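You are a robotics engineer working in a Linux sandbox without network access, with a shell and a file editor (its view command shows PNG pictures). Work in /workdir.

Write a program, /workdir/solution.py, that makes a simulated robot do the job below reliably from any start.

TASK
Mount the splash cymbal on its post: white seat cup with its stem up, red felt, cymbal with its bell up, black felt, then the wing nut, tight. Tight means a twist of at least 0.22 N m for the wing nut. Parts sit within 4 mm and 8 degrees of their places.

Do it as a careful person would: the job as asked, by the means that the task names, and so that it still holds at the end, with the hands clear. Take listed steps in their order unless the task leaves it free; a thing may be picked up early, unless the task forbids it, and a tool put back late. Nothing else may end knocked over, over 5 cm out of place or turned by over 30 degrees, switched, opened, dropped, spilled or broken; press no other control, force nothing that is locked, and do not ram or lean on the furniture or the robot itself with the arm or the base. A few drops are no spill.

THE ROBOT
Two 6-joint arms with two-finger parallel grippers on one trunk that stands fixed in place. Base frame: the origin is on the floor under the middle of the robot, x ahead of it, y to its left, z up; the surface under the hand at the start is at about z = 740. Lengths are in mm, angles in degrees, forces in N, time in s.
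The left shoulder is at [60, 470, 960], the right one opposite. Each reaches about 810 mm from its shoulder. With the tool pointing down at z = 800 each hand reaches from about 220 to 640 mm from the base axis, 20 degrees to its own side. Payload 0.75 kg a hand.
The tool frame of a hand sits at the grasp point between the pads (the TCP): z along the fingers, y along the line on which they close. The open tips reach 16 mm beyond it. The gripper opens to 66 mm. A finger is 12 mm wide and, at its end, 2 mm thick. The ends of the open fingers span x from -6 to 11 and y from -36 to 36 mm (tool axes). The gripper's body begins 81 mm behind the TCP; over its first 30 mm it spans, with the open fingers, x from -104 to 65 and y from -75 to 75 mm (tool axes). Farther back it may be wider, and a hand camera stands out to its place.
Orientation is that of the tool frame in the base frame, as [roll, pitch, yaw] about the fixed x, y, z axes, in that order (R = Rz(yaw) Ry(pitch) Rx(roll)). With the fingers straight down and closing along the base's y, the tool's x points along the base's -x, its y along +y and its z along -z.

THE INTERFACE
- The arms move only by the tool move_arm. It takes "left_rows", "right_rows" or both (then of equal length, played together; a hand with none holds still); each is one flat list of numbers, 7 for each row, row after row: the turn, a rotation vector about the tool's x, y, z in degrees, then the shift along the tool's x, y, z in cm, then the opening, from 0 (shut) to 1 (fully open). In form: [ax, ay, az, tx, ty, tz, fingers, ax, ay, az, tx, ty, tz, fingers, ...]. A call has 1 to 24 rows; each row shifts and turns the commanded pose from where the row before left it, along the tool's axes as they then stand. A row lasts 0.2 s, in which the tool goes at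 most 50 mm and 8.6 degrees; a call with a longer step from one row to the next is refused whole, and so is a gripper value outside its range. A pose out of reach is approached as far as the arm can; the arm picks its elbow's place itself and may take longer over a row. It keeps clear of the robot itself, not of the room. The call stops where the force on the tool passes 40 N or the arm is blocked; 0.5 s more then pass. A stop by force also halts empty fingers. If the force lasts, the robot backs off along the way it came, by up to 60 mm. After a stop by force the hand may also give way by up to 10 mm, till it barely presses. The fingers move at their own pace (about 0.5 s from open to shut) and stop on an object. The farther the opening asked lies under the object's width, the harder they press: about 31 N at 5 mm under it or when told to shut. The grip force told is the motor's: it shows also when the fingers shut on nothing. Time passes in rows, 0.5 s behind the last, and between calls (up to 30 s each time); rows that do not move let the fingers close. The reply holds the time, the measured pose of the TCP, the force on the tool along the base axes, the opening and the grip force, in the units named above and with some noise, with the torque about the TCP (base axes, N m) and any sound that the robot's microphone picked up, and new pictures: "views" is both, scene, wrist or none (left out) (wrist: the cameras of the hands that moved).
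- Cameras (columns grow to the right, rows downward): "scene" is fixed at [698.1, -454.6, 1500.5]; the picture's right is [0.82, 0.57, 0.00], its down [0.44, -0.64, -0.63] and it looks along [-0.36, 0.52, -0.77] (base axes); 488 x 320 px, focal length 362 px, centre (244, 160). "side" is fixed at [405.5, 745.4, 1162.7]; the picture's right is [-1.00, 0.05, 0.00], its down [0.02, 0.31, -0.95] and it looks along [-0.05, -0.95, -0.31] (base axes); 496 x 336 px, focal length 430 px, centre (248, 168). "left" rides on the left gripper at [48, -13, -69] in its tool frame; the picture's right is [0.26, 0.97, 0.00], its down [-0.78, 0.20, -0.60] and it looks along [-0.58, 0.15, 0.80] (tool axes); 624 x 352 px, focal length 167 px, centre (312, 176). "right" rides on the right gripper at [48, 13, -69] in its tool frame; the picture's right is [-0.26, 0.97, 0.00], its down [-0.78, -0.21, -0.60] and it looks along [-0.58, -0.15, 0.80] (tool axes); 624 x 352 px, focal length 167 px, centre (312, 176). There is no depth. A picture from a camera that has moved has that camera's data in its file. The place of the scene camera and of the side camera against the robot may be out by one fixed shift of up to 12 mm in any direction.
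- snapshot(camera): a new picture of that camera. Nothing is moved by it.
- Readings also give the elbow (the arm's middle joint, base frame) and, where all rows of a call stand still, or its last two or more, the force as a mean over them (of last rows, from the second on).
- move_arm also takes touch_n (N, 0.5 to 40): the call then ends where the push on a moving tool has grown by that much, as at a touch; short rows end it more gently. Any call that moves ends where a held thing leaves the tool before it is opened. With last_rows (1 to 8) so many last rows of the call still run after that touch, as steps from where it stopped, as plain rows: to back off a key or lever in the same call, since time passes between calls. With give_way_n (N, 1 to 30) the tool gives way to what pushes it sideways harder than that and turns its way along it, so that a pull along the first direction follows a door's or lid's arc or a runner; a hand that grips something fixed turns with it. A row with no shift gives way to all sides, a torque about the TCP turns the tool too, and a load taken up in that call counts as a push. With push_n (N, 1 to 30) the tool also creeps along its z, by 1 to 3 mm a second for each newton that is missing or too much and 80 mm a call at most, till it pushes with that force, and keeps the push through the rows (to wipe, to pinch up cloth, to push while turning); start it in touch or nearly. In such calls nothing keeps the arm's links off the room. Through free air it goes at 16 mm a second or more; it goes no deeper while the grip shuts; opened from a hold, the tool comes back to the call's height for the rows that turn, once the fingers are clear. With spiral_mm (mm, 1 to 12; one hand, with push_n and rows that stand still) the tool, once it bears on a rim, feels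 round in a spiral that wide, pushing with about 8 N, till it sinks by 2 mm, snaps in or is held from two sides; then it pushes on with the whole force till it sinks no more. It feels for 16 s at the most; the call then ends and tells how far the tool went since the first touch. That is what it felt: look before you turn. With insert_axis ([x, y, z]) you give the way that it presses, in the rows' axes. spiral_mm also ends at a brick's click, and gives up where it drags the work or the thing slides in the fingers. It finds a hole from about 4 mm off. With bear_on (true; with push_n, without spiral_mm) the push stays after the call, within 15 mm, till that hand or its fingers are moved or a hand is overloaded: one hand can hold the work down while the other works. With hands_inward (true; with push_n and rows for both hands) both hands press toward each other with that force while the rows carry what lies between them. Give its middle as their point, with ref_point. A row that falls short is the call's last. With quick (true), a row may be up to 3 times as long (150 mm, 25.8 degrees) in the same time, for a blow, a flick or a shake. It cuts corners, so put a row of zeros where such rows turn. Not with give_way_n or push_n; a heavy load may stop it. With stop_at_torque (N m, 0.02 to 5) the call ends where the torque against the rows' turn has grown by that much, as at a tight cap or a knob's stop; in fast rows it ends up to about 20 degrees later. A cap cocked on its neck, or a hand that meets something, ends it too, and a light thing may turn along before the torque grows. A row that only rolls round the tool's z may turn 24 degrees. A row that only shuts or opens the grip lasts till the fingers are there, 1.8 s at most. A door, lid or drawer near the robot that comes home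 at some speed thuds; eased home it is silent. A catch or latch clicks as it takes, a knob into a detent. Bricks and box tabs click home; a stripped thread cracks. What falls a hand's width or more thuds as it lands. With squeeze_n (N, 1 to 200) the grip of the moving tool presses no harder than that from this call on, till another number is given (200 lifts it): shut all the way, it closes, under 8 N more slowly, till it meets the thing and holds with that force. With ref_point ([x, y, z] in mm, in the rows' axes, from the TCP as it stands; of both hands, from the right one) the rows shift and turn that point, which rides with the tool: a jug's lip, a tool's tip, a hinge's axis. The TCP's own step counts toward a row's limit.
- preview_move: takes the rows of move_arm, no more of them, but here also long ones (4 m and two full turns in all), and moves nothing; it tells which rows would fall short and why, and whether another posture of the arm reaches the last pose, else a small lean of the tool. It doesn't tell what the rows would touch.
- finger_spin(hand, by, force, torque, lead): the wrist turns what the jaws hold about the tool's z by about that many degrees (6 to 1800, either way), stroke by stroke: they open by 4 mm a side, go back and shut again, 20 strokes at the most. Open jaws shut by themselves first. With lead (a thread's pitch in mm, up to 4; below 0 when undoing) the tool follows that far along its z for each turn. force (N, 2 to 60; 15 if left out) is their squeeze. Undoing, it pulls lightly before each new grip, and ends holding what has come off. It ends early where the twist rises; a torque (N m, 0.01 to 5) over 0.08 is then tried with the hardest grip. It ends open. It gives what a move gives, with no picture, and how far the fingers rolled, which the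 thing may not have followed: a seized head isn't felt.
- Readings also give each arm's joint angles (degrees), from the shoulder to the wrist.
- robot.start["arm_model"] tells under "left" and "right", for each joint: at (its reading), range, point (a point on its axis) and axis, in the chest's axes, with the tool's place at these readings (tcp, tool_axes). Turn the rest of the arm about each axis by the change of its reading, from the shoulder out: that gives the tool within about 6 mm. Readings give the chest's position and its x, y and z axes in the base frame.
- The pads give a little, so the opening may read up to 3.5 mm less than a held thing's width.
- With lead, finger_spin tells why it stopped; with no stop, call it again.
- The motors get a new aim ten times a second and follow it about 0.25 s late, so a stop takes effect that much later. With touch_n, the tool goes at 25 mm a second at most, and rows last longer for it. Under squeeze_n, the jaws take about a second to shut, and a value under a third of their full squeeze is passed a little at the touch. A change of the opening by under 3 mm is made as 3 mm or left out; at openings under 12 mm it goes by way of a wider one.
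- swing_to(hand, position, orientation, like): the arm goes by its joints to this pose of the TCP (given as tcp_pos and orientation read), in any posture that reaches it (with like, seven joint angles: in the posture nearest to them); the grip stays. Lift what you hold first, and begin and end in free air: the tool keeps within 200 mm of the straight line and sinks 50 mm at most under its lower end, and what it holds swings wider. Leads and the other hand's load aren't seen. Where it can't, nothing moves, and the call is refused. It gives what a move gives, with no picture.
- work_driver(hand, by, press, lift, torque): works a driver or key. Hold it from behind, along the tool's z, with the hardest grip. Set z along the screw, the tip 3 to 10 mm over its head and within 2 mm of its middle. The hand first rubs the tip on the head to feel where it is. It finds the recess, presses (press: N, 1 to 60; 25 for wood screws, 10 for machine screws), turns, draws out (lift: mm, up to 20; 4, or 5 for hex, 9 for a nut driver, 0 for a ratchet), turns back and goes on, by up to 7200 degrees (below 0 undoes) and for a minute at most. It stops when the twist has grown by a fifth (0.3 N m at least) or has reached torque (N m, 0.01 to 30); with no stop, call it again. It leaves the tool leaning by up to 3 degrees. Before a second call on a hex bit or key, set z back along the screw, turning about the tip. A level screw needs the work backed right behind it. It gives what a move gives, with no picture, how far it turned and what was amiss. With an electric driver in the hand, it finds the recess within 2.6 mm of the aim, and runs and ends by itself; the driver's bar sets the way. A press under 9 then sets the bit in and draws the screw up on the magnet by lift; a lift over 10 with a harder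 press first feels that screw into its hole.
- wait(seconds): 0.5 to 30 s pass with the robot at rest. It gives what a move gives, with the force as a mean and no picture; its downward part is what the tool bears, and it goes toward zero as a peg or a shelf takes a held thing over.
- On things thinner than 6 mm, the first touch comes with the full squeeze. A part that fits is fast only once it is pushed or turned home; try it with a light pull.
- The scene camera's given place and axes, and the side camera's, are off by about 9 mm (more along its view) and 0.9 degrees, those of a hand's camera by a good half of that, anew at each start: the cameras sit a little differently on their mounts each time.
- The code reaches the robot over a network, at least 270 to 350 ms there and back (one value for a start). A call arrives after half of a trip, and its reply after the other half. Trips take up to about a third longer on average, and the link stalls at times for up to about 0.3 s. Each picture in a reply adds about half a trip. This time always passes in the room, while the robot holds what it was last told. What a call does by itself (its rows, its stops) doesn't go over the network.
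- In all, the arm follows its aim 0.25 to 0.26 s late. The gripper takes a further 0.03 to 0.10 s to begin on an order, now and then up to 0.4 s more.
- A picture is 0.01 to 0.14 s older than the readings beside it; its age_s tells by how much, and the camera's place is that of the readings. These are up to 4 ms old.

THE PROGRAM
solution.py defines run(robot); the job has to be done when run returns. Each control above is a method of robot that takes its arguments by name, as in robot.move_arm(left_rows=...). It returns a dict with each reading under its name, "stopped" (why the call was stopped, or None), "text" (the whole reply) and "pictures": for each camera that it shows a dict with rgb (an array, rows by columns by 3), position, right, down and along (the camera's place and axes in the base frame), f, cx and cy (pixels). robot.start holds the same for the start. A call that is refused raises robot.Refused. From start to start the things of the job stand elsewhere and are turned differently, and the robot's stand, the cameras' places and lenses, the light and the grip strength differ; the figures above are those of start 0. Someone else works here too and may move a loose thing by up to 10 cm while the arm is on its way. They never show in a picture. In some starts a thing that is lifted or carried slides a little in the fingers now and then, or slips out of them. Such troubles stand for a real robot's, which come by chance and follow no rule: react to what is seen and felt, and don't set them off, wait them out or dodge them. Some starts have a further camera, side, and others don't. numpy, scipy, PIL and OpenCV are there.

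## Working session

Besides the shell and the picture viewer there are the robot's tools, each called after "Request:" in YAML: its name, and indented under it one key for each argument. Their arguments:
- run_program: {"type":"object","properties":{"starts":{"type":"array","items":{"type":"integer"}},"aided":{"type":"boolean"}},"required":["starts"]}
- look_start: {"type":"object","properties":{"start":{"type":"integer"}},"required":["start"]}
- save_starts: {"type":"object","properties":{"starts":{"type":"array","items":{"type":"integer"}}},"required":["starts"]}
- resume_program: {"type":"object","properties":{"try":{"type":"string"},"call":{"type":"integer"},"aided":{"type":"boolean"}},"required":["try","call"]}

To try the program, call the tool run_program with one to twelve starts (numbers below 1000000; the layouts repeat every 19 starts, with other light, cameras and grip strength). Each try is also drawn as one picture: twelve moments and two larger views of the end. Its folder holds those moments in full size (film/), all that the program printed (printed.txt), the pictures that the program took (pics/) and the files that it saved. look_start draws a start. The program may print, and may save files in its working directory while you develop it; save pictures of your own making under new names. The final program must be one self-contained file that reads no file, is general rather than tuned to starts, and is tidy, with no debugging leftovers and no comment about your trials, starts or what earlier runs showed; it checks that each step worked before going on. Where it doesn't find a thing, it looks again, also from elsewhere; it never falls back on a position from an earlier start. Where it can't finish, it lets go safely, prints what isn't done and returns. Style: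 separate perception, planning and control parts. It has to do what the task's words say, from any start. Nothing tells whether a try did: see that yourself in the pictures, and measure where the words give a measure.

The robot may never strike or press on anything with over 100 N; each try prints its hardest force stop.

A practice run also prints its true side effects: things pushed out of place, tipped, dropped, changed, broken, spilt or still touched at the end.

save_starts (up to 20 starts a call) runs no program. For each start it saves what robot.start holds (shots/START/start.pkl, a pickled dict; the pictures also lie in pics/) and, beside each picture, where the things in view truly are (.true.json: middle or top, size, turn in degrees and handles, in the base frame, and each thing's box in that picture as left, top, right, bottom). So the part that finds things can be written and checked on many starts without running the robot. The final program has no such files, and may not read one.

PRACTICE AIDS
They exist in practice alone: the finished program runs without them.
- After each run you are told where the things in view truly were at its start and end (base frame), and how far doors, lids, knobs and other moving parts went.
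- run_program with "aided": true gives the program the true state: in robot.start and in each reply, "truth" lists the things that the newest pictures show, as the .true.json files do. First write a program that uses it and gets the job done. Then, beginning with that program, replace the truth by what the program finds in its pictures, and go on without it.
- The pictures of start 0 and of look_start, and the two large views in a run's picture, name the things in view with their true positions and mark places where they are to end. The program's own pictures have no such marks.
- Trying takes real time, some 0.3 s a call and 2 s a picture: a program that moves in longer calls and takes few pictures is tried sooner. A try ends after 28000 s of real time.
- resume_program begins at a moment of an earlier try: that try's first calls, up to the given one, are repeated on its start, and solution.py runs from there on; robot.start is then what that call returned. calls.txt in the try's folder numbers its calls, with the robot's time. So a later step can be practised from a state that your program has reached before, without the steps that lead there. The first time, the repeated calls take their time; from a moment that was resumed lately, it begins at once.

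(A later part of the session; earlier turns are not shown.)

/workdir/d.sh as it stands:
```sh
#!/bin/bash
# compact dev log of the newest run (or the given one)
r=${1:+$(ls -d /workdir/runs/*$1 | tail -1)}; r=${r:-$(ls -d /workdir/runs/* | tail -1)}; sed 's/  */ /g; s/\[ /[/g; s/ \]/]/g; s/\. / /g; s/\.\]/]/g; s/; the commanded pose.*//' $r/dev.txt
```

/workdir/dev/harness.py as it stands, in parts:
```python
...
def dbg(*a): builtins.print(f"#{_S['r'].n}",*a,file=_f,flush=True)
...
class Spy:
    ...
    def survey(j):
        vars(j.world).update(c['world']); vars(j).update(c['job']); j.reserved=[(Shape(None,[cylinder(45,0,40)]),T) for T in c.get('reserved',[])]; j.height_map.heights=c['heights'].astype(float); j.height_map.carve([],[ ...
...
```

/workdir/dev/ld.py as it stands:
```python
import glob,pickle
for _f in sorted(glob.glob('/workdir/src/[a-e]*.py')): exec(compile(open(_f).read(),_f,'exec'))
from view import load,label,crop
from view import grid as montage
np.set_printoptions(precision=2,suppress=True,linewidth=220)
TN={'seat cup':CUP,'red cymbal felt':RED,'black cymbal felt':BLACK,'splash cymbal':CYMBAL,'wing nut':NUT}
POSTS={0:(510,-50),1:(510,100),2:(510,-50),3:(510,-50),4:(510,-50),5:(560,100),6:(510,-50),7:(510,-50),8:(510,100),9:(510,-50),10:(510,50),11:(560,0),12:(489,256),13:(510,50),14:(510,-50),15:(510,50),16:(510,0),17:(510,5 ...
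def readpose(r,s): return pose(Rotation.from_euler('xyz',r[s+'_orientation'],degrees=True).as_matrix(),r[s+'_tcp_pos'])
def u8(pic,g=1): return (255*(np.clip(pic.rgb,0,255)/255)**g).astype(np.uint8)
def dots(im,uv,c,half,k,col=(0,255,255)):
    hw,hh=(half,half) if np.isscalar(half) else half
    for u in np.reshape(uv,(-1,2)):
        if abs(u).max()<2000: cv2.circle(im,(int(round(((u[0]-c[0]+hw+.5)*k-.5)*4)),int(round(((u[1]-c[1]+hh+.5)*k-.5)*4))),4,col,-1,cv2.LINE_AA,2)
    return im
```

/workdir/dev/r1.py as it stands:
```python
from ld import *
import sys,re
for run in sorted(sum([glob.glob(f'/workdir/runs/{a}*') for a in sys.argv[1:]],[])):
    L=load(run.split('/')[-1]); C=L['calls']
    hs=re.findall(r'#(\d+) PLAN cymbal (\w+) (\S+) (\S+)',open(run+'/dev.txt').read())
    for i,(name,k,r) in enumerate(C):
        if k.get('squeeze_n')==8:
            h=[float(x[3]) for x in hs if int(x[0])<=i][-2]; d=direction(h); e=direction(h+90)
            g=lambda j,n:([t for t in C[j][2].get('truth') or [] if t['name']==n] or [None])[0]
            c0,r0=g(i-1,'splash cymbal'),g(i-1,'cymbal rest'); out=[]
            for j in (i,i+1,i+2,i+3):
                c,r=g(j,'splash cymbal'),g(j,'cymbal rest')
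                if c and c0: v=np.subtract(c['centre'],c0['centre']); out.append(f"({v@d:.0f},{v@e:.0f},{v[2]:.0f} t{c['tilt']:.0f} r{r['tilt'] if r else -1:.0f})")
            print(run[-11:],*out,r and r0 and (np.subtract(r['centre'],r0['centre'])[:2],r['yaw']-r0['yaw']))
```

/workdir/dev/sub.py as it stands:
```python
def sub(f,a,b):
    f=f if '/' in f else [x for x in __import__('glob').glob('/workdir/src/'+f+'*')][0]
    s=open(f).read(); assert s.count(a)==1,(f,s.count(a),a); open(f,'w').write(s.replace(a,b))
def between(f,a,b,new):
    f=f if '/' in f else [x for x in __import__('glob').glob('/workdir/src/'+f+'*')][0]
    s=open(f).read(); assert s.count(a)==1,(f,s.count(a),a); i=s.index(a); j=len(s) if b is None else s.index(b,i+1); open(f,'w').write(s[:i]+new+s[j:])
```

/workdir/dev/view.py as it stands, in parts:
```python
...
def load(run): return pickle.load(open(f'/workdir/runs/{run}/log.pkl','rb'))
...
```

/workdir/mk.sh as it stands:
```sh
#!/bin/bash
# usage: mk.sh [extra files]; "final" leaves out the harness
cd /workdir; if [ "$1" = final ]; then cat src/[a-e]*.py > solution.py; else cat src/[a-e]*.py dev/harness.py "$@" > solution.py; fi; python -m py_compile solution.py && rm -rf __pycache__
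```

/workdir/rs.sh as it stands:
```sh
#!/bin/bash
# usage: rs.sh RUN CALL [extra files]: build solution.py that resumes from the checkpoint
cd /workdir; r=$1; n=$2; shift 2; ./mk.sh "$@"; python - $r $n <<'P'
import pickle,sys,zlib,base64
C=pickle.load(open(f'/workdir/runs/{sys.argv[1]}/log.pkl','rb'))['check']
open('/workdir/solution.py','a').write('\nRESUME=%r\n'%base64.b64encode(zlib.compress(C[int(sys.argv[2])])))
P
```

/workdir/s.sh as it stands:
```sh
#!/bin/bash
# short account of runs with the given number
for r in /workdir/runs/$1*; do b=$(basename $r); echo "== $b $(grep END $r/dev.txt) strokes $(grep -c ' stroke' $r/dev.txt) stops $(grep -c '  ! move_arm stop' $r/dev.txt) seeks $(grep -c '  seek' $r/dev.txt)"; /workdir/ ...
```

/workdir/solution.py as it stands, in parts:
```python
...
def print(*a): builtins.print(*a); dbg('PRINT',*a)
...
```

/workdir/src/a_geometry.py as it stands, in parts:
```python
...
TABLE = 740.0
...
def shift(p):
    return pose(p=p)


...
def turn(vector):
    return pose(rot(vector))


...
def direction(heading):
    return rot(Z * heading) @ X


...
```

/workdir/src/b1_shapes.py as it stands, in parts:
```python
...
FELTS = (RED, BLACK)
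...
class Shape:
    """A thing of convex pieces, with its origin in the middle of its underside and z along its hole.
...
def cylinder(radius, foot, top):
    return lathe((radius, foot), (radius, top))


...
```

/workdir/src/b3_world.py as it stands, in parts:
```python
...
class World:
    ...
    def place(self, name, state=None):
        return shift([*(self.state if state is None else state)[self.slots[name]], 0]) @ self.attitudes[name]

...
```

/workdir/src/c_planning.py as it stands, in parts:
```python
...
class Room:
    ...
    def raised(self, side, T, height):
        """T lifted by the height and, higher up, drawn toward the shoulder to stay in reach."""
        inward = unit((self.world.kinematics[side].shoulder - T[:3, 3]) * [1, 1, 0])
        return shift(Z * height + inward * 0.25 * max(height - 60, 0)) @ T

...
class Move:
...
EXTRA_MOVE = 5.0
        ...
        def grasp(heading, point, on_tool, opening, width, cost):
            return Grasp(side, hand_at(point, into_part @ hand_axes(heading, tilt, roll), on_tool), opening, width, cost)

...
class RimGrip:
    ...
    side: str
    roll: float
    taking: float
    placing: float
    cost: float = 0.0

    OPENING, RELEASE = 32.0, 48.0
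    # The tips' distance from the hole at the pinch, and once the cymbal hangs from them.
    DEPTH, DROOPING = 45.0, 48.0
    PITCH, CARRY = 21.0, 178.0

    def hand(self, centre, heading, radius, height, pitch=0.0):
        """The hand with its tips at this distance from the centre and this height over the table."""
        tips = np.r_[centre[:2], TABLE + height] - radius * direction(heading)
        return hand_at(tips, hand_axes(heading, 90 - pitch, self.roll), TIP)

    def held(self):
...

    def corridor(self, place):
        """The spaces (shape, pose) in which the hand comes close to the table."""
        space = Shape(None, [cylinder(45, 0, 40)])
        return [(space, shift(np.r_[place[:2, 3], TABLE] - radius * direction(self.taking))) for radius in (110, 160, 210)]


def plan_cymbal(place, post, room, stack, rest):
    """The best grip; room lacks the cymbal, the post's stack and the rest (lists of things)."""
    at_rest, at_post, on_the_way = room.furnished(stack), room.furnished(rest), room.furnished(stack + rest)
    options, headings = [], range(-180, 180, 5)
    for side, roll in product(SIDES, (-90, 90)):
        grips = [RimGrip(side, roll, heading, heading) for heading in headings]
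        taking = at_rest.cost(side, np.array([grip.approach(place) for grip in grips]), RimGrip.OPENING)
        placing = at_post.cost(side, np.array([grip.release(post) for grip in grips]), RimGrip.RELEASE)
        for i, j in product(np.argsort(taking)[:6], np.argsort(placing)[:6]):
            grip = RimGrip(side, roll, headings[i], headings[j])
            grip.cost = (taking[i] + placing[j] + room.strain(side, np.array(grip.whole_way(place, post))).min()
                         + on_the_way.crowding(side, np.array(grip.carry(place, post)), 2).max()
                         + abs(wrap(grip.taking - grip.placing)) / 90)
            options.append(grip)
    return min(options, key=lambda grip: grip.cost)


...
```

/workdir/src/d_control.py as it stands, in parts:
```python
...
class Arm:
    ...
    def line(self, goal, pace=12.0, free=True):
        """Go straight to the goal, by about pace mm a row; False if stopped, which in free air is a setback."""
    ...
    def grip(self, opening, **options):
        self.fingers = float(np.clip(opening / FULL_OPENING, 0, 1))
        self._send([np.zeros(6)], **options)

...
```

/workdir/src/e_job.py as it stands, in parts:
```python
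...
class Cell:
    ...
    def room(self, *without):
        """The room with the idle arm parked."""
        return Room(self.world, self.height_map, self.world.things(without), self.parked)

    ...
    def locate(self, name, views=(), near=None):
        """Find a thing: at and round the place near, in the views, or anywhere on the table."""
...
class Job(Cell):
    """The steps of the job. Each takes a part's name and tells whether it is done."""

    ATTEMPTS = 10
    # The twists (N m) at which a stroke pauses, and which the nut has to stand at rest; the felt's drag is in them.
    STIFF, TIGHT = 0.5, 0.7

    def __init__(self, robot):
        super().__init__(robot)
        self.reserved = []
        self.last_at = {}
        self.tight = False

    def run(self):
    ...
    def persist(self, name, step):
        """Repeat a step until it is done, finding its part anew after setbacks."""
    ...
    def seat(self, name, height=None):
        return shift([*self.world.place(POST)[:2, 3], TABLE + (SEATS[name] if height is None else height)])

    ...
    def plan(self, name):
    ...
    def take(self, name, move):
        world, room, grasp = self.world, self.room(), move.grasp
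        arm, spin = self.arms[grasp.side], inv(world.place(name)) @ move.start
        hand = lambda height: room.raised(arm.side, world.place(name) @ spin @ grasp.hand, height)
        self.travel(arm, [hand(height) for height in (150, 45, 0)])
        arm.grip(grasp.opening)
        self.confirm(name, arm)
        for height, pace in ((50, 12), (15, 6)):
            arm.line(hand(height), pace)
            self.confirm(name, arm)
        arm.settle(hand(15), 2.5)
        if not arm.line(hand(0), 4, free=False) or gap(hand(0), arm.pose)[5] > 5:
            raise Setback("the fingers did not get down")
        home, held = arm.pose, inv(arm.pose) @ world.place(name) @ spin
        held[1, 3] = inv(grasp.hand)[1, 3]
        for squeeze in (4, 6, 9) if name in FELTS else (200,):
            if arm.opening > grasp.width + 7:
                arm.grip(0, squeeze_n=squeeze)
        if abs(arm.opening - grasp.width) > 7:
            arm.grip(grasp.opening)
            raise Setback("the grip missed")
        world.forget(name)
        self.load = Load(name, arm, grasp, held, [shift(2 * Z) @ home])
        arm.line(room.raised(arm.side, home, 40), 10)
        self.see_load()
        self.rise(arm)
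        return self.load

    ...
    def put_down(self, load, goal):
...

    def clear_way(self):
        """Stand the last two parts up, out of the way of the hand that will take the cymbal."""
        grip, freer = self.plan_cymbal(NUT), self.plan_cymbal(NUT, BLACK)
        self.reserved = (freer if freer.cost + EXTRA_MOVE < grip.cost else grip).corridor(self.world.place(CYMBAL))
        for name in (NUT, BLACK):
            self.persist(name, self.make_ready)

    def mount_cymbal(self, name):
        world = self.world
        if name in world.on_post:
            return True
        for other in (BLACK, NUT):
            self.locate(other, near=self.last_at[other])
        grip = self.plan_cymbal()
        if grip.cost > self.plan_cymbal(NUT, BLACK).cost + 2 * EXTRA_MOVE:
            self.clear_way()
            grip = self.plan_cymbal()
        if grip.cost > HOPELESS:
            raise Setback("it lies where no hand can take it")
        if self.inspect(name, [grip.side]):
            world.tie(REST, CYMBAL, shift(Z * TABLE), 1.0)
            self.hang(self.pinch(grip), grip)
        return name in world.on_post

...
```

Request:
run_program:
  starts: [63,64,65,66,67,68,69,70]
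  aided: true

```text
start 63: the program ran to its end; ended at 1007 s after 483 calls; force stops 0; side effects: none; picture: runs/054_start63/film.png
truly, at the start (base frame, mm): seat cup middle [503.0, -126.0, 756.0], turned -46.0 degrees; red cymbal felt middle [537.0, -196.0, 746.0], turned -68.0 degrees; splash cymbal middle [391.0, 102.0, 794.0], turned -91.0 degrees; black cymbal felt middle [392.0, -21.0, 746.0], turned 133.0 degrees; wing nut middle [384.0, -120.0, 750.0], turned -50.0 degrees; cymbal rest middle [391.0, 102.0, 775.0], turned -91.0 degrees; amplifier leaflet middle [696.0, 170.0, 873.0], turned 90.0 degrees
truly, at the end (base frame, mm): seat cup middle [511.0, -50.0, 826.0], turned -123.0 degrees; red cymbal felt middle [511.0, -50.0, 824.0], turned -21.0 degrees; splash cymbal middle [510.0, -51.0, 822.0], turned 143.0 degrees; black cymbal felt middle [510.0, -50.0, 838.0], turned 15.0 degrees; wing nut middle [510.0, -50.0, 857.0], turned -2.0 degrees; brass base plate middle [450.0, -465.0, 761.0], turned -90.0 degrees; white spacer middle [430.0, -605.0, 747.0], turned -90.0 degrees; pickup cover middle [555.0, -465.0, 748.0], turned -93.0 degrees
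wing nut: stopped in row 7 (right hand): the held thing left the tool; the commanded pose is now the measured one; trying again
wing nut: stopped in row 4 (right hand): the held thing left the tool; the commanded pose is now the measured one; trying again
red felt: it is no longer where it was; trying again
wing nut: stopped in row 5 (right hand): the held thing left the tool; the commanded pose is now the measured one; trying again

start 64: the program ran to its end; ended at 993 s after 428 calls; force stops 0; side effects: none; picture: runs/054_start64/film.png
truly, at the start (base frame, mm): seat cup middle [303.0, -230.0, 756.0], turned -98.0 degrees; red cymbal felt middle [585.0, -127.0, 746.0], turned -28.0 degrees; splash cymbal middle [435.0, 131.0, 794.0], turned -124.0 degrees; black cymbal felt middle [386.0, -86.0, 746.0], turned 70.0 degrees; wing nut middle [365.0, -225.0, 750.0], turned 172.0 degrees; cymbal rest middle [435.0, 131.0, 775.0], turned -124.0 degrees; brass base plate middle [450.0, -465.0, 761.0], turned -90.0 degrees; pickup cover middle [555.0, -465.0, 748.0], turned -93.0 degrees; pickup leaflet middle [724.0, -380.0, 873.0], turned -90.0 degrees; amplifier leaflet middle [696.0, 170.0, 873.0], turned 90.0 degrees; white spacer middle [430.0, -605.0, 747.0], turned -90.0 degrees
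truly, at the end (base frame, mm): seat cup middle [510.0, -50.0, 826.0], turned 102.0 degrees; red cymbal felt middle [511.0, -50.0, 824.0], turned -64.0 degrees; splash cymbal middle [511.0, -50.0, 822.0], turned -130.0 degrees; black cymbal felt middle [511.0, -50.0, 838.0], turned 86.0 degrees; wing nut middle [510.0, -50.0, 857.0], turned -29.0 degrees; brass base plate middle [450.0, -465.0, 761.0], turned -90.0 degrees; white spacer middle [430.0, -605.0, 747.0], turned -90.0 degrees; pickup cover middle [555.0, -465.0, 748.0], turned -93.0 degrees

start 65: the program ran to its end; ended at 931 s after 429 calls; force stops 0; side effects: none; picture: runs/054_start65/film.png
truly, at the start (base frame, mm): seat cup middle [599.0, 33.0, 756.0], turned -119.0 degrees; red cymbal felt middle [504.0, -110.0, 746.0], turned 108.0 degrees; splash cymbal middle [430.0, 313.0, 794.0], turned -126.0 degrees; black cymbal felt middle [537.0, 188.0, 746.0], turned -50.0 degrees; wing nut middle [396.0, 138.0, 750.0], turned 88.0 degrees; cymbal rest middle [430.0, 313.0, 775.0], turned -126.0 degrees; brass base plate middle [450.0, -315.0, 761.0], turned -90.0 degrees; plate rest middle [450.0, -315.0, 747.0], turned -90.0 degrees; pickup cover middle [555.0, -315.0, 748.0], turned -93.0 degrees; pickup leaflet middle [724.0, -230.0, 873.0], turned -90.0 degrees
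truly, at the end (base frame, mm): seat cup middle [510.0, 99.0, 826.0], turned -119.0 degrees; red cymbal felt middle [510.0, 99.0, 824.0], turned 148.0 degrees; splash cymbal middle [509.0, 99.0, 822.0], turned -176.0 degrees; black cymbal felt middle [510.0, 99.0, 838.0], turned -94.0 degrees; wing nut middle [510.0, 100.0, 856.0], turned -123.0 degrees; white spacer middle [430.0, -455.0, 747.0], turned -90.0 degrees; cymbal rest middle [428.0, 339.0, 775.0], turned -126.0 degrees; brass base plate middle [450.0, -315.0, 761.0], turned -90.0 degrees; plate rest middle [450.0, -315.0, 747.0], turned -90.0 degrees; pickup cover middle [555.0, -315.0, 748.0], turned -93.0 degrees

start 66: the program ran to its end; ended at 1061 s after 469 calls; force stops 0; side effects: none; picture: runs/054_start66/film.png
truly, at the start (base frame, mm): seat cup middle [475.0, -286.0, 756.0], turned -122.0 degrees; red cymbal felt middle [363.0, -40.0, 746.0], turned 60.0 degrees; splash cymbal middle [436.0, 119.0, 794.0], turned -103.0 degrees; black cymbal felt middle [424.0, -46.0, 746.0], turned 175.0 degrees; wing nut middle [469.0, -144.0, 750.0], turned -148.0 degrees; cymbal rest middle [436.0, 119.0, 775.0], turned -103.0 degrees; brass base plate middle [450.0, -465.0, 761.0], turned -90.0 degrees; amplifier leaflet middle [696.0, 170.0, 873.0], turned 90.0 degrees
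truly, at the end (base frame, mm): seat cup middle [509.0, -50.0, 826.0], turned 15.0 degrees; red cymbal felt middle [509.0, -50.0, 824.0], turned 94.0 degrees; splash cymbal middle [509.0, -50.0, 822.0], turned -59.0 degrees; black cymbal felt middle [509.0, -51.0, 838.0], turned 164.0 degrees; wing nut middle [510.0, -50.0, 856.0], turned -45.0 degrees; brass base plate middle [450.0, -465.0, 761.0], turned -90.0 degrees; white spacer middle [430.0, -605.0, 747.0], turned -90.0 degrees; pickup cover middle [555.0, -465.0, 748.0], turned -93.0 degrees

start 67: the program ran to its end; ended at 930 s after 394 calls; force stops 0; side effects: none; picture: runs/054_start67/film.png
truly, at the start (base frame, mm): seat cup middle [475.0, -29.0, 756.0], turned -168.0 degrees; red cymbal felt middle [437.0, -123.0, 746.0], turned 44.0 degrees; splash cymbal middle [386.0, 237.0, 794.0], turned -105.0 degrees; black cymbal felt middle [518.0, -149.0, 746.0], turned -63.0 degrees; wing nut middle [357.0, -26.0, 750.0], turned 26.0 degrees; cymbal rest middle [386.0, 237.0, 775.0], turned -105.0 degrees; brass base plate middle [450.0, -365.0, 761.0], turned -90.0 degrees; pickup cover middle [555.0, -365.0, 748.0], turned -93.0 degrees
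truly, at the end (base frame, mm): seat cup middle [510.0, 49.0, 826.0], turned -39.0 degrees; red cymbal felt middle [510.0, 49.0, 824.0], turned -164.0 degrees; splash cymbal middle [511.0, 49.0, 822.0], turned 19.0 degrees; black cymbal felt middle [510.0, 49.0, 838.0], turned -1.0 degrees; wing nut middle [510.0, 50.0, 857.0], turned -58.0 degrees; white spacer middle [430.0, -505.0, 747.0], turned -90.0 degrees; brass base plate middle [450.0, -365.0, 761.0], turned -90.0 degrees; cymbal rest middle [386.0, 239.0, 775.0], turned -105.0 degrees; pickup cover middle [555.0, -365.0, 748.0], turned -93.0 degrees

start 68: the program ran to its end; ended at 332 s after 161 calls; force stops 0; side effects: none; picture: runs/054_start68/film.png
truly, at the start (base frame, mm): seat cup middle [425.0, -221.0, 756.0], turned 179.0 degrees; red cymbal felt middle [416.0, -61.0, 746.0], turned -175.0 degrees; splash cymbal middle [538.0, 202.0, 794.0], turned -84.0 degrees; black cymbal felt middle [429.0, -151.0, 746.0], turned -163.0 degrees; wing nut middle [494.0, 73.0, 750.0], turned -152.0 degrees; cymbal rest middle [538.0, 202.0, 775.0], turned -84.0 degrees; brass base plate middle [500.0, -415.0, 761.0], turned -90.0 degrees
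truly, at the end (base frame, mm): seat cup middle [425.0, -221.0, 756.0], turned 179.0 degrees; red cymbal felt middle [416.0, -61.0, 746.0], turned -175.0 degrees; splash cymbal middle [538.0, 202.0, 794.0], turned -84.0 degrees; black cymbal felt middle [429.0, -151.0, 746.0], turned -163.0 degrees; wing nut middle [541.0, 137.0, 750.0], turned -178.0 degrees; brass base plate middle [500.0, -415.0, 761.0], turned -90.0 degrees; pickup cover middle [605.0, -415.0, 748.0], turned -93.0 degrees
wing nut: it is no longer where it was; trying again
Stopped: the wing nut was not found. Not done: seat cup not mounted, red felt not mounted, cymbal not mounted, black felt not mounted, wing nut not mounted, wing nut not tight.

start 69: the program ran to its end; ended at 994 s after 474 calls; force stops 0; side effects: none; picture: runs/054_start69/film.png
truly, at the start (base frame, mm): seat cup middle [477.0, 92.0, 756.0], turned -12.0 degrees; red cymbal felt middle [575.0, 138.0, 746.0], turned -35.0 degrees; splash cymbal middle [352.0, 319.0, 794.0], turned -8.0 degrees; black cymbal felt middle [384.0, 3.0, 746.0], turned -98.0 degrees; wing nut middle [554.0, 239.0, 750.0], turned 116.0 degrees; amplifier leaflet middle [443.0, 542.0, 873.0], turned 135.0 degrees; cymbal rest middle [352.0, 319.0, 775.0], turned -8.0 degrees
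truly, at the end (base frame, mm): seat cup middle [466.0, 255.0, 826.0], turned 35.0 degrees; red cymbal felt middle [466.0, 255.0, 824.0], turned 3.0 degrees; splash cymbal middle [466.0, 256.0, 822.0], turned -43.0 degrees; black cymbal felt middle [466.0, 255.0, 838.0], turned -169.0 degrees; wing nut middle [467.0, 255.0, 856.0], turned -11.0 degrees; amplifier leaflet middle [443.0, 542.0, 873.0], turned 135.0 degrees; cymbal rest middle [351.0, 317.0, 775.0], turned -8.0 degrees
wing nut: stopped in row 4 (left hand): the held thing left the tool; the commanded pose is now the measured one; trying again
seat cup: stopped (left hand): the held thing left the tool; the commanded pose is now the measured one; trying again

start 70: the program ran to its end; ended at 988 s after 428 calls; force stops 0; side effects: none; picture: runs/054_start70/film.png
truly, at the start (base frame, mm): seat cup middle [377.0, -6.0, 756.0], turned 104.0 degrees; red cymbal felt middle [506.0, -121.0, 746.0], turned 159.0 degrees; splash cymbal middle [427.0, 150.0, 794.0], turned -115.0 degrees; black cymbal felt middle [412.0, -193.0, 746.0], turned 36.0 degrees; wing nut middle [426.0, -77.0, 750.0], turned 175.0 degrees; brass base plate middle [450.0, -365.0, 761.0], turned -90.0 degrees; cymbal rest middle [427.0, 150.0, 775.0], turned -115.0 degrees; pickup cover middle [555.0, -365.0, 748.0], turned -93.0 degrees; pickup leaflet middle [724.0, -280.0, 873.0], turned -90.0 degrees; white spacer middle [430.0, -505.0, 747.0], turned -90.0 degrees
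truly, at the end (base frame, mm): seat cup middle [510.0, 50.0, 826.0], turned 71.0 degrees; red cymbal felt middle [510.0, 50.0, 824.0], turned 173.0 degrees; splash cymbal middle [511.0, 50.0, 822.0], turned -156.0 degrees; black cymbal felt middle [510.0, 50.0, 838.0], turned 130.0 degrees; wing nut middle [510.0, 50.0, 857.0], turned -110.0 degrees; white spacer middle [430.0, -505.0, 747.0], turned -90.0 degrees; brass base plate middle [450.0, -365.0, 761.0], turned -90.0 degrees; pickup cover middle [555.0, -365.0, 748.0], turned -93.0 degrees
black felt: the grip missed; trying again
wing nut: stopped in row 5 (left hand): the held thing left the tool; the commanded pose is now the measured one; trying again
```

```bash
cd /workdir; ./s.sh 054 1 | grep -v REFUSED | cut -c1-230; cd dev; python r1.py 054
```

```text
== 054_start63 #478 END t 1007.1 strokes 14 stops 8 seeks 2
#48 PRINT wing nut: stopped in row 7 (right hand): the held thing left the tool
#81 PRINT wing nut: stopped in row 4 (right hand): the held thing left the tool
#121 PRINT red felt: it is no longer where it was; trying again
#240 PRINT wing nut: stopped in row 5 (right hand): the held thing left the tool
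#473 stroke r True from -57 -9:0.04 39:0.04 83:0.10! 77:0.00 79:0.03 81:0.09 82:0.06 84:0.07 86:0.07 88:0.05 90:0.23 92:0.20 93:0.34 94:0.16! 91:0.08 92:0.23 93:0.48 94:0.74 off [-2.4 0.9 -0.8]
== 054_start64 #426 END t 992.7 strokes 17 stops 12 seeks 2
#421 stroke r True from -107 -61:0.19 -58:0.21! -59:0.28 -58:0.54 -57:0.75 off [-1.6 3.6 4.7]
== 054_start65 #428 END t 931.0 strokes 14 stops 3 seeks 1
#423 stroke l True from -56 -8:0.03 40:0.05 78:0.03! 72:0.02 74:-0.01 76:0.05 78:0.06 80:0.05 82:0.11 84:0.10 86:0.11 88:0.08 90:0.09 123:0.24! 118:0.03 120:-0.02 122:-0.00 124:-0.02 126:0.01 127:0.08
== 054_start66 #468 END t 1060.4 strokes 15 stops 3 seeks 3
#463 stroke r True from -80 -40:0.20! -47:0.12 -45:0.18 -44:0.31 -42:0.45 -41:0.61 -38:0.52 -37:0.55 -35:0.67 -33:0.69 -31:0.72 off [0.3 -0.6 -6.2]
== 054_start67 #393 END t 930.2 strokes 14 stops 10 seeks 2
#388 stroke l True from -56 -7:0.07 40:0.23 70:0.11! 68:0.31 69:0.62 69:1.06 off [-1.4 -0.5 3.9]
== 054_start68 #161 END t 332.2 strokes 0 stops 0 seeks 0
#37 PRINT wing nut: it is no longer where it was; trying again
#157 PRINT Stopped: the wing nut was not found Not done: seat cup not mounted, red felt not mounted, cymbal not mounted, black fel
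== 054_start69 #463 END t 994.1 strokes 14 stops 4 seeks 1
#65 PRINT wing nut: stopped in row 4 (left hand): the held thing left the tool
#87 PRINT seat cup: stopped (left hand): the held thing left the tool
#456 stroke l True from -61 -21:0.02! -28:0.02 -26:0.02 -24:0.03 -22:0.08 -20:0.08 -19:0.05 -16:0.07 -14:0.07 -13:0.29 -10:0.07 13:0.09! 7:0.02 9:0.07 11:0.02 13:0.05 15:0.06 17:0.06 18:0.09 21:0.05 2
== 054_start70 #428 END t 987.8 strokes 13 stops 10 seeks 3
#163 PRINT black felt: the grip missed; trying again
#203 PRINT wing nut: stopped in row 5 (left hand): the held thing left the tool
#423 stroke l True from -58 -11:0.03 38:0.04 46:-0.00! 39:0.08 41:0.03 43:0.05 45:0.07 46:0.13 48:0.13 50:0.14 52:0.11 54:0.12 56:0.19 103:0.39 113:0.12! 109:0.05 110:0.12 112:0.25 113:0.35 114:0.63 1
054_start63 (1,1,1 t2 r0) (-3,0,5 t17 r0) (-3,0,5 t18 r0) (-4,0,110 t12 r0) (array([-3., -2.]), 0.0)
054_start64 (1,-0,1 t2 r0) (-1,3,5 t18 r0) (-1,3,5 t18 r0) (-1,2,109 t12 r0) (array([-3.,  0.]), -1.0)
054_start65 (1,0,1 t4 r0) (-3,-0,5 t17 r0) (-3,-0,5 t17 r0) (-2,-3,116 t12 r0) (array([-3.,  2.]), -1.0)
054_start66 (0,0,0 t1 r0) (-1,0,5 t17 r0) (-1,0,5 t17 r0) (-1,-1,115 t11 r0) (array([-1.,  2.]), 0.0)
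054_start67 (1,1,1 t2 r0) (-2,1,5 t17 r0) (-2,1,5 t17 r0) (-0,-1,119 t11 r0) (array([0., 2.]), 0.0)
054_start69 (1,0,1 t4 r0) (-0,1,4 t16 r0) (-1,1,5 t16 r0) (-2,0,117 t11 r0) (array([-1., -2.]), 0.0)
054_start70 (0,0,0 t2 r0) (-3,-2,5 t17 r0) (-3,-2,5 t17 r0) (-3,-3,113 t12 r0) (array([ 0., -5.]), 1.0)
```

```bash
cd /workdir && ./d.sh 054_start63 | grep -E "^#([3-9][0-9]|2[23][0-9]|24[0-9]) " | grep -vE " look |route|STEP|PLAN cymbal" | cut -c1-150;  ./d.sh 054_start70 | grep -E "^#(15[0-9]|16[0-9]|19[0-9]|20[0-9]) " | grep -vE " look |route|STEP|PLAN cymbal" | cut -c1-150; ./d.sh 054_start69 | grep -E "^#(5[0-9]|6[0-9]|8[0-9]) " | grep -vE " look |route|STEP|PLAN cymbal" | cut -c1-150
```

```text
#30 match wing nut [0.26, 0.68] [386.5 -121 750.5] y-50 t90 true [384 -120 750] y-50 t90 z0
#30 PLAN wing nut right 8 w45.5 t46 h40 at [396.2 -113] -> (array([385 , -252.8]), 'up') t34 h-90
#34 match wing nut [0.34] [385.4 -121.5 750.5] y-53 t90 true [384 -120 750] y-50 t90 z0
#36 match wing nut [0.7] [385.1 -121.4 750.5] y-50 t90 true [384 -120 750] y-50 t90 z0
#38 match wing nut [0.52] [384.8 -122 750.5] y-50 t90 true [384 -120 750] y-50 t90 z0
#38 settle [-0.3 2.1 0.5] [-0.3 2.1 0.5]
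#39 move r contact [374.6 -129.6 761.1] miss [0 0.1 0.1 0.2 1.2 0.6] F [-1.4 -1.2 1.7]
#40 grip 45.7
#42 hand wing nut 0.62 d [1.8 -0.9 0.8 -0.4 -0.7 -0.2] [382.7 -123 788.4] y-52 t90 true [382 -122 788] y-52 t90 z37 op 45.7
#43 REFUSED swing_to it found no way there; nothing moved
#43 REFUSED swing_to it found no way there; nothing moved
#43 REFUSED swing_to it found no way there; nothing moved
#48 ! move_arm stopped in row 7 (right hand): the held thing left the tool
#48 PRINT wing nut: stopped in row 7 (right hand): the held thing left the tool
#49 grip 0.0
#56 match wing nut [0.04, 0.03] [393.3 -271.1 752.5] y30 t0 true [443 -287 750] y176 t90 z0
#60 find wing nut False true [443 -287 750] y176 t90 z0
#64 find wing nut [445.9 -288.5 750.5] y174 t90 true [443 -287 750] y176 t90 z0
#67 match wing nut [0.27, 0.53] [447.6 -288.7 750.5] y177 t90 true [443 -287 750] y176 t90 z0
#67 PLAN wing nut right 6 w45.5 t34 h-93 at [447 -301.1] -> (array([385 , -252.8]), 'up') t46 h-90
#70 match wing nut [0.31] [447.2 -288.9 750.5] y-177 t90 true [443 -287 750] y176 t90 z0
#72 match wing nut [0.63] [445.6 -289.2 750.5] y176 t90 true [443 -287 750] y176 t90 z0
#74 match wing nut [0.58] [444.9 -289.9 750.5] y177 t90 true [443 -287 750] y176 t90 z0
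#74 settle [1.6 1 0] [1.6 1 0]
#75 move r contact [445.2 -279.5 762.1] miss [-0 -0 -0.3 -0.4 -1.1 0.7] F [0.5 0.6 2.1]
#76 grip 45.7
#78 hand wing nut 0.69 d [-2 -1 -0.5 0.2 0.3 -3.1] [442.2 -288.7 791.1] y178 t91 true [441 -288 790] y176 t90 z39 op 45.7
#81 ! move_arm stopped in row 4 (right hand): the held thing left the tool
#81 PRINT wing nut: stopped in row 4 (right hand): the held thing left the tool
#82 grip 0.0
#89 match wing nut [0.52, 0.28] [354 -265.5 752.5] y4 t0 true [351 -264 753] y5 t0 z0
#89 PLAN wing nut right 0 w20 t16 h-176 at [354 -265.5] -> post t16 h20
#89 PLAN black felt right 0 w33 t22 h0 at [393.6 -20.4] -> post t22 h10
#89 PLAN seat cup right 0 w37 t16 h70 at [506.2 -125.3] -> post t16 h20
#96 settle [-0.7 -1.4 -0.5] [-0.7 -1.4 -0.5]
#97 move r contact [503.1 -131.5 757.8] miss [0 0.1 -0.1 0.3 0.2 0.8] F [-4.1 -2.8 1.2]
#98 grip 38.0
#222 hand black felt 0.93 d [-0.1 1 -0.8 0.3 0.1 -0.2] [511.8 -50.4 879.6] y11 t1 true [508 -51 881] y144 t2 z134 op 34.6
#224 move r contact [507.4 -49.6 869.2] miss [-0.2 0.1 -0.1 -0.9 0.1 -0.2] F [0.4 0.4 0.8]
#225 hand black felt 0.83 d [-0.5 0.2 -0.5 0.1 0 -0.2] [510.9 -49.3 852.7] y12 t0 true [508 -50 854] y144 t1 z108 op 34.6
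#226 move r contact [508.1 -50 860.8] miss [0.1 0 -0.1 -0.3 -0.3 0.6] F [1 0.2 1.4]
#227 move r contact [508.1 -50.2 855.8] miss [0.1 -0.1 -0.1 -0.3 -0.5 0.6] F [0.5 0.5 0.7]
#230 onpost black felt 0.84 [-1.2 0.5 -0.1] y1 t2 true [509 -50 838] y145 t0 z92
#230 PLAN wing nut right 0 w20 t16 h-175 at [353.2 -265.3] -> post t16 h20
#233 match wing nut [0.42] [352.9 -265 752.5] y5 t0 true [351 -264 753] y5 t0 z0
#235 match wing nut [0.63] [352.4 -264.8 752.5] y3 t0 true [351 -264 753] y5 t0 z0
#237 match wing nut [0.38] [352.2 -265.4 752.5] y5 t0 true [351 -264 753] y5 t0 z0
#237 settle [-1 0.9 -0.6] [-1 0.9 -0.6]
#238 move r contact [360.7 -265.2 759] miss [0 -0.6 -0.4 1.9 -0.4 0.2] F [-2.2 -1 1.1]
#239 grip 20.0
#240 ! move_arm stopped in row 5 (right hand): the held thing left the tool
#240 PRINT wing nut: stopped in row 5 (right hand): the held thing left the tool
#241 grip 0.0
#248 match wing nut [0.54, 0.24] [351 -267 752.5] y7 t0 true [349 -267 753] y6 t0 z0
#248 PLAN wing nut right 0 w20 t16 h-173 at [351 -267] -> post t16 h20
#158 settle [1.4 1.7 -0.8] [1.4 1.7 -0.8]
#159 move r contact [410.9 -184.6 756.5] miss [0.3 -0.2 -0.2 0.1 -0.3 -0.2] F [0.5 1.7 4.5]
#160 grip 45.4
#161 grip 45.4
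#162 grip 40.6
#163 PRINT black felt: the grip missed; trying again
#169 match black felt [0.96, 0.5] [411 -194.1 746] y0 t0 true [410 -194 746] y35 t0 z0
#169 PLAN black felt right 1 w33 t39 h-90 at [411 -194.1] -> post t39 h40
#192 onpost black felt 0.78 [0.5 1.5 -0.9] y-1 t1 true [510 49 838] y164 t0 z92
#192 PLAN wing nut left 0 w20 t16 h180 at [379.1 301.9] -> post t16 h-70
#196 match wing nut [0.52] [379.7 302.6 752.5] y-1 t0 true [379 301 753] y-1 t0 z0
#198 match wing nut [0.55] [379 302.7 752.5] y-1 t0 true [379 301 753] y-1 t0 z0
#200 match wing nut [0.39] [379.2 303.5 752.5] y1 t0 true [379 301 753] y-1 t0 z0
#201 move l contact [384.9 303.6 758.9] miss [-0.1 0.1 0.2 -1 0.1 0] F [-0.3 0.4 1.3]
#202 grip 20.2
#203 ! move_arm stopped in row 5 (left hand): the held thing left the tool
#203 PRINT wing nut: stopped in row 5 (left hand): the held thing left the tool
#204 grip 0.0
#50 move l contact [410.6 105.8 759.6] miss [0.2 0.2 0.3 0.5 0.4 -0.5] F [0.4 -0.9 4.9]
#55 match wing nut [0.34, 0.63] [415.2 106 750.5] y-100 t90 true [414 104 750] y-100 t90 z0
#55 PLAN wing nut left 6 w45.5 t42 h-10 at [427.5 103.9] -> (array([412.9, 104.6]), 'up') t38 h10
#58 match wing nut [0.54] [415.4 105.7 750.5] y-99 t90 true [414 104 750] y-100 t90 z0
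#60 match wing nut [0.58] [415.1 106.3 750.5] y-101 t90 true [414 104 750] y-100 t90 z0
#62 match wing nut [0.56] [414.6 107.2 750.5] y-98 t90 true [414 104 750] y-100 t90 z0
#62 settle [-0.6 0.3 -2.4] [-0.6 0.3 -2.4]
#63 move l contact [402.4 109.8 759.8] miss [-0.1 0.3 0.3 0.6 0.8 -1] F [-1.2 3.5 1.6]
#64 grip 45.6
#65 ! move_arm stopped in row 4 (left hand): the held thing left the tool
#65 PRINT wing nut: stopped in row 4 (left hand): the held thing left the tool
#66 grip 0.0
#81 settle [-1.2 2 -1.8] [1.7 -1.1 0.5]
#82 move l contact [477.3 92.9 756.8] miss [-0.1 -0.2 -0.1 0.9 -1.5 -0.4] F [0.3 -0.2 5.2]
#83 grip 37.2
#85 hand seat cup 0.68 d [0.2 -0.3 -0.5 0.5 0.4 0.1] [480.2 92.2 796.7] y170 t0 true [478 89 796] y-12 t0 z40 op 37.2
#87 ! swing_to stopped (left hand): the held thing left the tool
#87 PRINT seat cup: stopped (left hand): the held thing left the tool
#88 grip 0.0
```

```bash
cd /workdir && python - <<'P'
import pickle,numpy as np
L=pickle.load(open('/workdir/runs/054_start63/log.pkl','rb'))
name,k,r=L['calls'][239]; rows=np.reshape(k['right_rows'],(-1,7)); print(rows.round(2)); print(r['text'][-300:]); print(L['calls'][238][2]['right_grip_force'])
open('solution.py','w').write(f'''
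import numpy as np
rows={rows.tolist()}
def run(robot):
    for row in rows:
        for i in range(3):
            r=robot.move_arm(right_rows=[x/3 for x in row[:6]]+[0],views='wrist')
            print(r['right_tcp_pos'][2],r['right_opening'],r['right_grip_force'],(r['stopped'] or '')[:20],[(t['centre'],t['tilt']) for t in r['truth'] if t['name']=='wing nut'])
''')
P
```

```text
[[-0.48 -1.2   0.28  0.47 -0.01 -1.96  0.  ]
 [ 0.03  0.01  0.03  0.27 -0.03 -0.74  0.  ]
 [ 0.01 -0.01  0.04  0.26 -0.03 -0.75  0.  ]
 [-0.08 -0.18  0.03  0.16  0.03 -0.84  0.  ]
 [-0.23 -0.44 -0.01  0.01  0.13 -0.99  0.  ]]
_elbow: [229.1, -370.9, 1195.0]
right joints allow a turn about the tool's z of: [150.0, -200.0]
chest position: [-0.1, -0.0, 959.9]
chest axes: [[1.0, 0.0, 0.0], [0.0, 1.0, 0.0], [0.0, 0.0, 1.0]]
stopped in row 5 (right hand): the held thing left the tool; the commanded pose is now the measured one
33.0
```

Request:
resume_program:
  try: "054_start63"
  call: 239
  aided: true

```text
start 63: the program ran to its end; ended at 407 s after 15 calls; force stops 0; side effects: none; picture: runs/055_start63/film.png
truly, at the start (base frame, mm): seat cup middle [503.0, -126.0, 756.0], turned -46.0 degrees; red cymbal felt middle [537.0, -196.0, 746.0], turned -68.0 degrees; splash cymbal middle [391.0, 102.0, 794.0], turned -91.0 degrees; black cymbal felt middle [392.0, -21.0, 746.0], turned 133.0 degrees; wing nut middle [384.0, -120.0, 750.0], turned -50.0 degrees; cymbal rest middle [391.0, 102.0, 775.0], turned -91.0 degrees; amplifier leaflet middle [696.0, 170.0, 873.0], turned 90.0 degrees
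truly, at the end (base frame, mm): seat cup middle [510.0, -50.0, 826.0], turned -89.0 degrees; red cymbal felt middle [509.0, -50.0, 824.0], turned 18.0 degrees; splash cymbal middle [509.0, -49.0, 822.0], turned -90.0 degrees; black cymbal felt middle [510.0, -50.0, 838.0], turned 149.0 degrees; wing nut middle [447.0, -245.0, 750.0], turned 174.0 degrees; brass base plate middle [450.0, -465.0, 761.0], turned -90.0 degrees; pickup cover middle [555.0, -465.0, 748.0], turned -93.0 degrees; white spacer middle [430.0, -605.0, 747.0], turned -90.0 degrees; cymbal rest middle [388.0, 99.0, 775.0], turned -90.0 degrees; pickup leaflet middle [724.0, -380.0, 873.0], turned -90.0 degrees
758.1 0.0 26.1  [([447.0, -245.0, 750.0], 90)]
758.9 0.0 25.3  [([447.0, -245.0, 750.0], 90)]
765.4 0.0 25.9  [([447.0, -245.0, 750.0], 90)]
768.3 0.0 25.7  [([447.0, -245.0, 750.0], 90)]
771.7 0.0 25.4  [([447.0, -245.0, 750.0], 90)]
773.9 0.0 26.1  [([447.0, -245.0, 750.0], 90)]
776.1 0.0 25.8  [([447.0, -245.0, 750.0], 90)]
778.6 0.0 25.5  [([447.0, -245.0, 750.0], 90)]
782.0 0.0 25.8  [([447.0, -245.0, 750.0], 90)]
784.3 0.0 26.4  [([447.0, -245.0, 750.0], 90)]
786.5 0.0 26.1  [([447.0, -245.0, 750.0], 90)]
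789.9 0.0 25.9  [([447.0, -245.0, 750.0], 90)]
792.0 0.0 25.9  [([447.0, -245.0, 750.0], 90)]
795.8 0.0 25.5  [([447.0, -245.0, 750.0], 90)]
798.7 0.0 25.6  [([447.0, -245.0, 750.0], 90)]
```

```bash
cd /workdir && python - <<'P'
import sys; sys.path.insert(0,'dev')
from sub import *
sub('c','DEPTH, DROOPING = 45.0, 48.0','DEPTH, DROOPING = 45.0, 46.3')
sub('e','''        for squeeze in (4, 6, 9) if name in FELTS else (200,):
            if arm.opening > grasp.width + 7:
                arm.grip(0, squeeze_n=squeeze)
''','''        for more in (0, 2, 5, 9):  # fingers that drag on the table need more
            if arm.opening > grasp.width + 5:
                arm.grip(0, squeeze_n=self.SQUEEZE[name] + more)
''')
sub('e','''        arm.line(room.raised(arm.side, home, 40), 10)
''','''        arm.line(room.raised(arm.side, home, 40), 10)
        arm.grip(0, squeeze_n=self.SQUEEZE[name])
''')
sub('e','''    ATTEMPTS = 10
''','''    ATTEMPTS = 10
    SQUEEZE = {CUP: 12, RED: 4, BLACK: 4, NUT: 12}
''')
P
cat > dev/x_slip.py <<'P'

def _x(j):
    j.survey(); stats={}
    def step(name):
        move=j.plan(name); key=(j.SQUEEZE[name],move.grasp.width); s=stats.setdefault(key,[0,0]); s[0]+=1
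        try:
            load=j.take(name,move)
            j.put_down(load,move.start if move.mounts else move.goal)
        except Setback as e:
            s[1]+=1; dbg('SLIP',key,str(e)[:60]); raise
        return True
    try:
        for i in range(36):
            j.SQUEEZE[NUT]=(200,12,6)[i%3]
            j.persist(NUT,step)
    finally: dbg('STATS',stats)
Job.run=_x
P
./rs.sh 054_start63 230 dev/x_slip.py; ./d.sh 054_start65 | grep -E "STEP|PLAN|route" | cut -c1-120;  python - <<'P'
import pickle
L=pickle.load(open('/workdir/runs/054_start65/log.pkl','rb')); last=None
for i,(name,k,r) in enumerate(L['calls']):
    t=[t['centre'] for t in r.get('truth') or [] if t['name']=='cymbal rest']
    if t and t!=last: print(i+1,name,t,r.get('left_tcp_pos'),r.get('right_tcp_pos')); last=t
P
```

```text
#30 PLAN cymbal left 90 -55 -45 4
#30 PLAN cymbal left 90 -55 -45 4
#30 STEP wing nut make_ready
#30 PLAN wing nut left 11 w45.5 t36 h-2 at [387.8 139.1] -> (array([385 , -47.5]), 'lie') t36 h-90
#50 PLAN wing nut right 6 w45.5 t34 h90 at [387.4 -50.4] -> (array([355 , -2.2]), 'up') t46 h90
#72 PLAN wing nut left 0 w20 t15 h1 at [355.6 0.8] -> post t15 h-40
#72 STEP black felt make_ready
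#72 PLAN black felt left 8 w33 t16 h40 at [545.1 187.6] -> (array([370., 195]), 'up') t16 h50
#72 route 3
#94 PLAN black felt left 0 w33 t15 h-0 at [371.9 194] -> post t15 h-40
#94 STEP seat cup mount
#94 PLAN seat cup right 13 w11 t59 h30 at [606.5 32.2] -> post t59 h30
#95 route 3
#120 STEP red felt mount
#120 PLAN red felt right 2 w33 t49 h-0 at [509.6 -112.9] -> post t49 h40
#143 STEP cymbal mount_cymbal
#150 PLAN cymbal left 90 -50 -95 25
#150 PLAN cymbal left 90 -55 -45 4
#150 PLAN cymbal left 90 -50 -95 25
#150 PLAN cymbal left 90 -55 -45 4
#150 STEP wing nut make_ready
#150 PLAN wing nut left 0 w20 t15 h1 at [354.4 0.9] -> post t15 h-50
#150 PLAN black felt left 0 w33 t15 h-0 at [371.2 193] -> post t15 h-50
#150 PLAN cymbal left 90 -50 -95 25
#182 STEP black felt mount
#182 PLAN black felt left 0 w33 t15 h-0 at [371.7 193.2] -> post t15 h-50
#207 STEP wing nut fasten
#207 PLAN wing nut left 0 w20 t15 h1 at [354.4 0.9] -> post t15 h-50
#230 STEP turn 
#230 PLAN forks [('left', 13, -39)]
1 swing_to [[430.0, 313.0, 775.0]] [339.2, 244.7, 1083.9] [320.5, -449.4, 1091.0]
163 move_arm [[427.0, 315.0, 775.0]] [376.6, 334.9, 817.2] [316.7, -450.4, 1091.1]
179 move_arm [[428.0, 338.0, 775.0]] [497.8, 189.3, 823.3] [405.3, 53.3, 962.7]
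180 move_arm [[428.0, 339.0, 775.0]] [498.2, 198.0, 906.0] [405.3, 53.3, 962.1]
```

Request:
resume_program:
  try: "054_start63"
  call: 230
  aided: true

```text
start 63: the program ran to its end; ended at 1911 s after 901 calls; force stops 0; side effects: none; picture: runs/056_start63/film.png
truly, at the start (base frame, mm): seat cup middle [503.0, -126.0, 756.0], turned -46.0 degrees; red cymbal felt middle [537.0, -196.0, 746.0], turned -68.0 degrees; splash cymbal middle [391.0, 102.0, 794.0], turned -91.0 degrees; black cymbal felt middle [392.0, -21.0, 746.0], turned 133.0 degrees; wing nut middle [384.0, -120.0, 750.0], turned -50.0 degrees; cymbal rest middle [391.0, 102.0, 775.0], turned -91.0 degrees; amplifier leaflet middle [696.0, 170.0, 873.0], turned 90.0 degrees
truly, at the end (base frame, mm): seat cup middle [510.0, -50.0, 826.0], turned -89.0 degrees; red cymbal felt middle [509.0, -50.0, 824.0], turned 18.0 degrees; splash cymbal middle [509.0, -49.0, 822.0], turned -90.0 degrees; black cymbal felt middle [510.0, -50.0, 838.0], turned 149.0 degrees; wing nut middle [378.0, -237.0, 753.0], turned 12.0 degrees; brass base plate middle [450.0, -465.0, 761.0], turned -90.0 degrees; white spacer middle [430.0, -605.0, 747.0], turned -90.0 degrees; pickup cover middle [555.0, -465.0, 748.0], turned -93.0 degrees
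wing nut: it is no longer where it was; trying again
wing nut: stopped in row 5 (right hand): the held thing left the tool; the commanded pose is now the measured one; trying again
wing nut: stopped in row 5 (right hand): the held thing left the tool; the commanded pose is now the measured one; trying again
wing nut: stopped in row 5 (right hand): the held thing left the tool; the commanded pose is now the measured one; trying again
wing nut: stopped in row 9 (right hand): the held thing left the tool; the commanded pose is now the measured one; trying again
```

```bash
cd /workdir && ./d.sh | grep -E "SLIP|STATS|Trace|Error|Stopped" | cut -c1-200
```

```text
#233 SLIP (200, 20) it is no longer where it was
#562 SLIP (6, 20) stopped in row 5 (right hand): the held thing left the tool;
#670 SLIP (200, 20) stopped in row 5 (right hand): the held thing left the tool;
#818 SLIP (200, 20) stopped in row 5 (right hand): the held thing left the tool;
#851 SLIP (200, 45.5) stopped in row 9 (right hand): the held thing left the tool;
#1125 STATS {(200, 20): [13, 3], (200, 45.5): [3, 1], (12, 45.5): [2, 0], (6, 20): [13, 1], (12, 20): [10, 0]}
```

```bash
cd /workdir && python - <<'P'
import sys; sys.path.insert(0,'dev')
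from sub import *
sub('e','SQUEEZE = {CUP: 12, RED: 4, BLACK: 4, NUT: 12}','SQUEEZE = {CUP: 15, RED: 4, BLACK: 4, NUT: 14}')
between('c','    def corridor(','\n\ndef plan_cymbal','''    def corridors(self, place, post):
        """The spaces (shape, pose) in which the hand comes close to the table."""
        middles = [place[:3, 3] - radius * direction(self.taking) for radius in (110, 160, 210)]
        middles += [post - radius * direction(self.placing) for radius in (155, 195)]
        return [(Shape(None, [cylinder(45, 0, 40)]), shift([x, y, TABLE])) for x, y, _ in middles]
''')
between('e','    def clear_way(','        grip = self.plan_cymbal()\n        if grip.cost > self','''    def clear_way(self):
        """Stand the last two parts up, out of the way of the hand that will take the cymbal.

        One that is hidden or out of reach may lie under the cymbal; it is left till its turn.
        """
        grip, freer = self.plan_cymbal(NUT), self.plan_cymbal(NUT, BLACK)
        grip = freer if freer.cost + EXTRA_MOVE < grip.cost else grip
        self.reserved = grip.corridors(self.world.place(CYMBAL), self.seat(CYMBAL)[:3, 3])
        for name in (NUT, BLACK):
            with suppress(Deadlock):
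                self.persist(name, self.make_ready)

    def mount_cymbal(self, name):
        world = self.world
        if name in world.on_post:
            return True
        for other in (BLACK, NUT):
            with suppress(Deadlock):
                if other in world.attitudes:
                    self.locate(other, near=self.last_at[other])
''')
P
./mk.sh; ./d.sh 054_start68 | grep -vE " look " | cut -c1-130 | sed -n 6,40p
```

```text
#26 find wing nut [501.6 73.8 750.5] y-152 t90 true [494 73 750] y-152 t90 z0
#30 match wing nut [0.31, 0.58] [501.7 73.4 750.5] y-153 t90 true [494 73 750] y-152 t90 z0
#30 PLAN cymbal left 90 -50 -50 3
#30 PLAN cymbal left 90 -50 -50 3
#30 STEP wing nut make_ready
#30 PLAN wing nut left 16 w13 t36 h27 at [507.4 62.3] -> (array([365.7, -11.7]), 'lie') t36 h-20
#33 match wing nut [0.43] [501.2 73.3 750.5] y-152 t90 true [494 73 750] y-152 t90 z0
#35 match wing nut [0.55] [501.6 73.3 750.5] y-152 t90 true [494 73 750] y-152 t90 z0
#37 match wing nut [0.07] [501.1 82.2 750.5] y-160 t90 true [541 137 750] y-178 t90 z0
#37 PRINT wing nut: it is no longer where it was; trying again
#43 match wing nut [0.03, 0.06] [518.9 87.4 750.5] y-94 t90 true [541 137 750] y-178 t90 z0
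#46 find wing nut False true [541 137 750] y-178 t90 z0
#49 find wing nut False true [541 137 750] y-178 t90 z0
#49 route 3
#54 find wing nut False true [541 137 750] y-178 t90 z0
#57 find wing nut [412.8 -199.6 750.5] y-59 t90 true [541 137 750] y-178 t90 z0
#61 match wing nut [0.15, 0.34] [428.4 -214.3 750.5] y-7 t90 true [541 137 750] y-178 t90 z0
#61 find wing nut False true [541 137 750] y-178 t90 z0
#64 find wing nut False true [541 137 750] y-178 t90 z0
#68 find wing nut [412.6 -204.9 750.5] y-22 t90 true [541 137 750] y-178 t90 z0
#68 route 3
#73 match wing nut [0.36, 0.35] [423.5 -220.3 752.5] y144 t0 true [541 137 750] y-178 t90 z0
#73 find wing nut False true [541 137 750] y-178 t90 z0
#77 find wing nut False true [541 137 750] y-178 t90 z0
#81 find wing nut [432.5 -127.3 750.5] y-24 t90 true [541 137 750] y-178 t90 z0
#84 match wing nut [0.26, 0.47] [430.3 -144 750.5] y125 t90 true [541 137 750] y-178 t90 z0
#84 find wing nut False true [541 137 750] y-178 t90 z0
#84 route 3
#89 find wing nut False true [541 137 750] y-178 t90 z0
#93 find wing nut False true [541 137 750] y-178 t90 z0
#96 find wing nut False true [541 137 750] y-178 t90 z0
#96 route 3
#102 find wing nut False true [541 137 750] y-178 t90 z0
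#105 find wing nut False true [541 137 750] y-178 t90 z0
#109 find wing nut [407.7 -79.6 750.5] y152 t90 true [541 137 750] y-178 t90 z0
```

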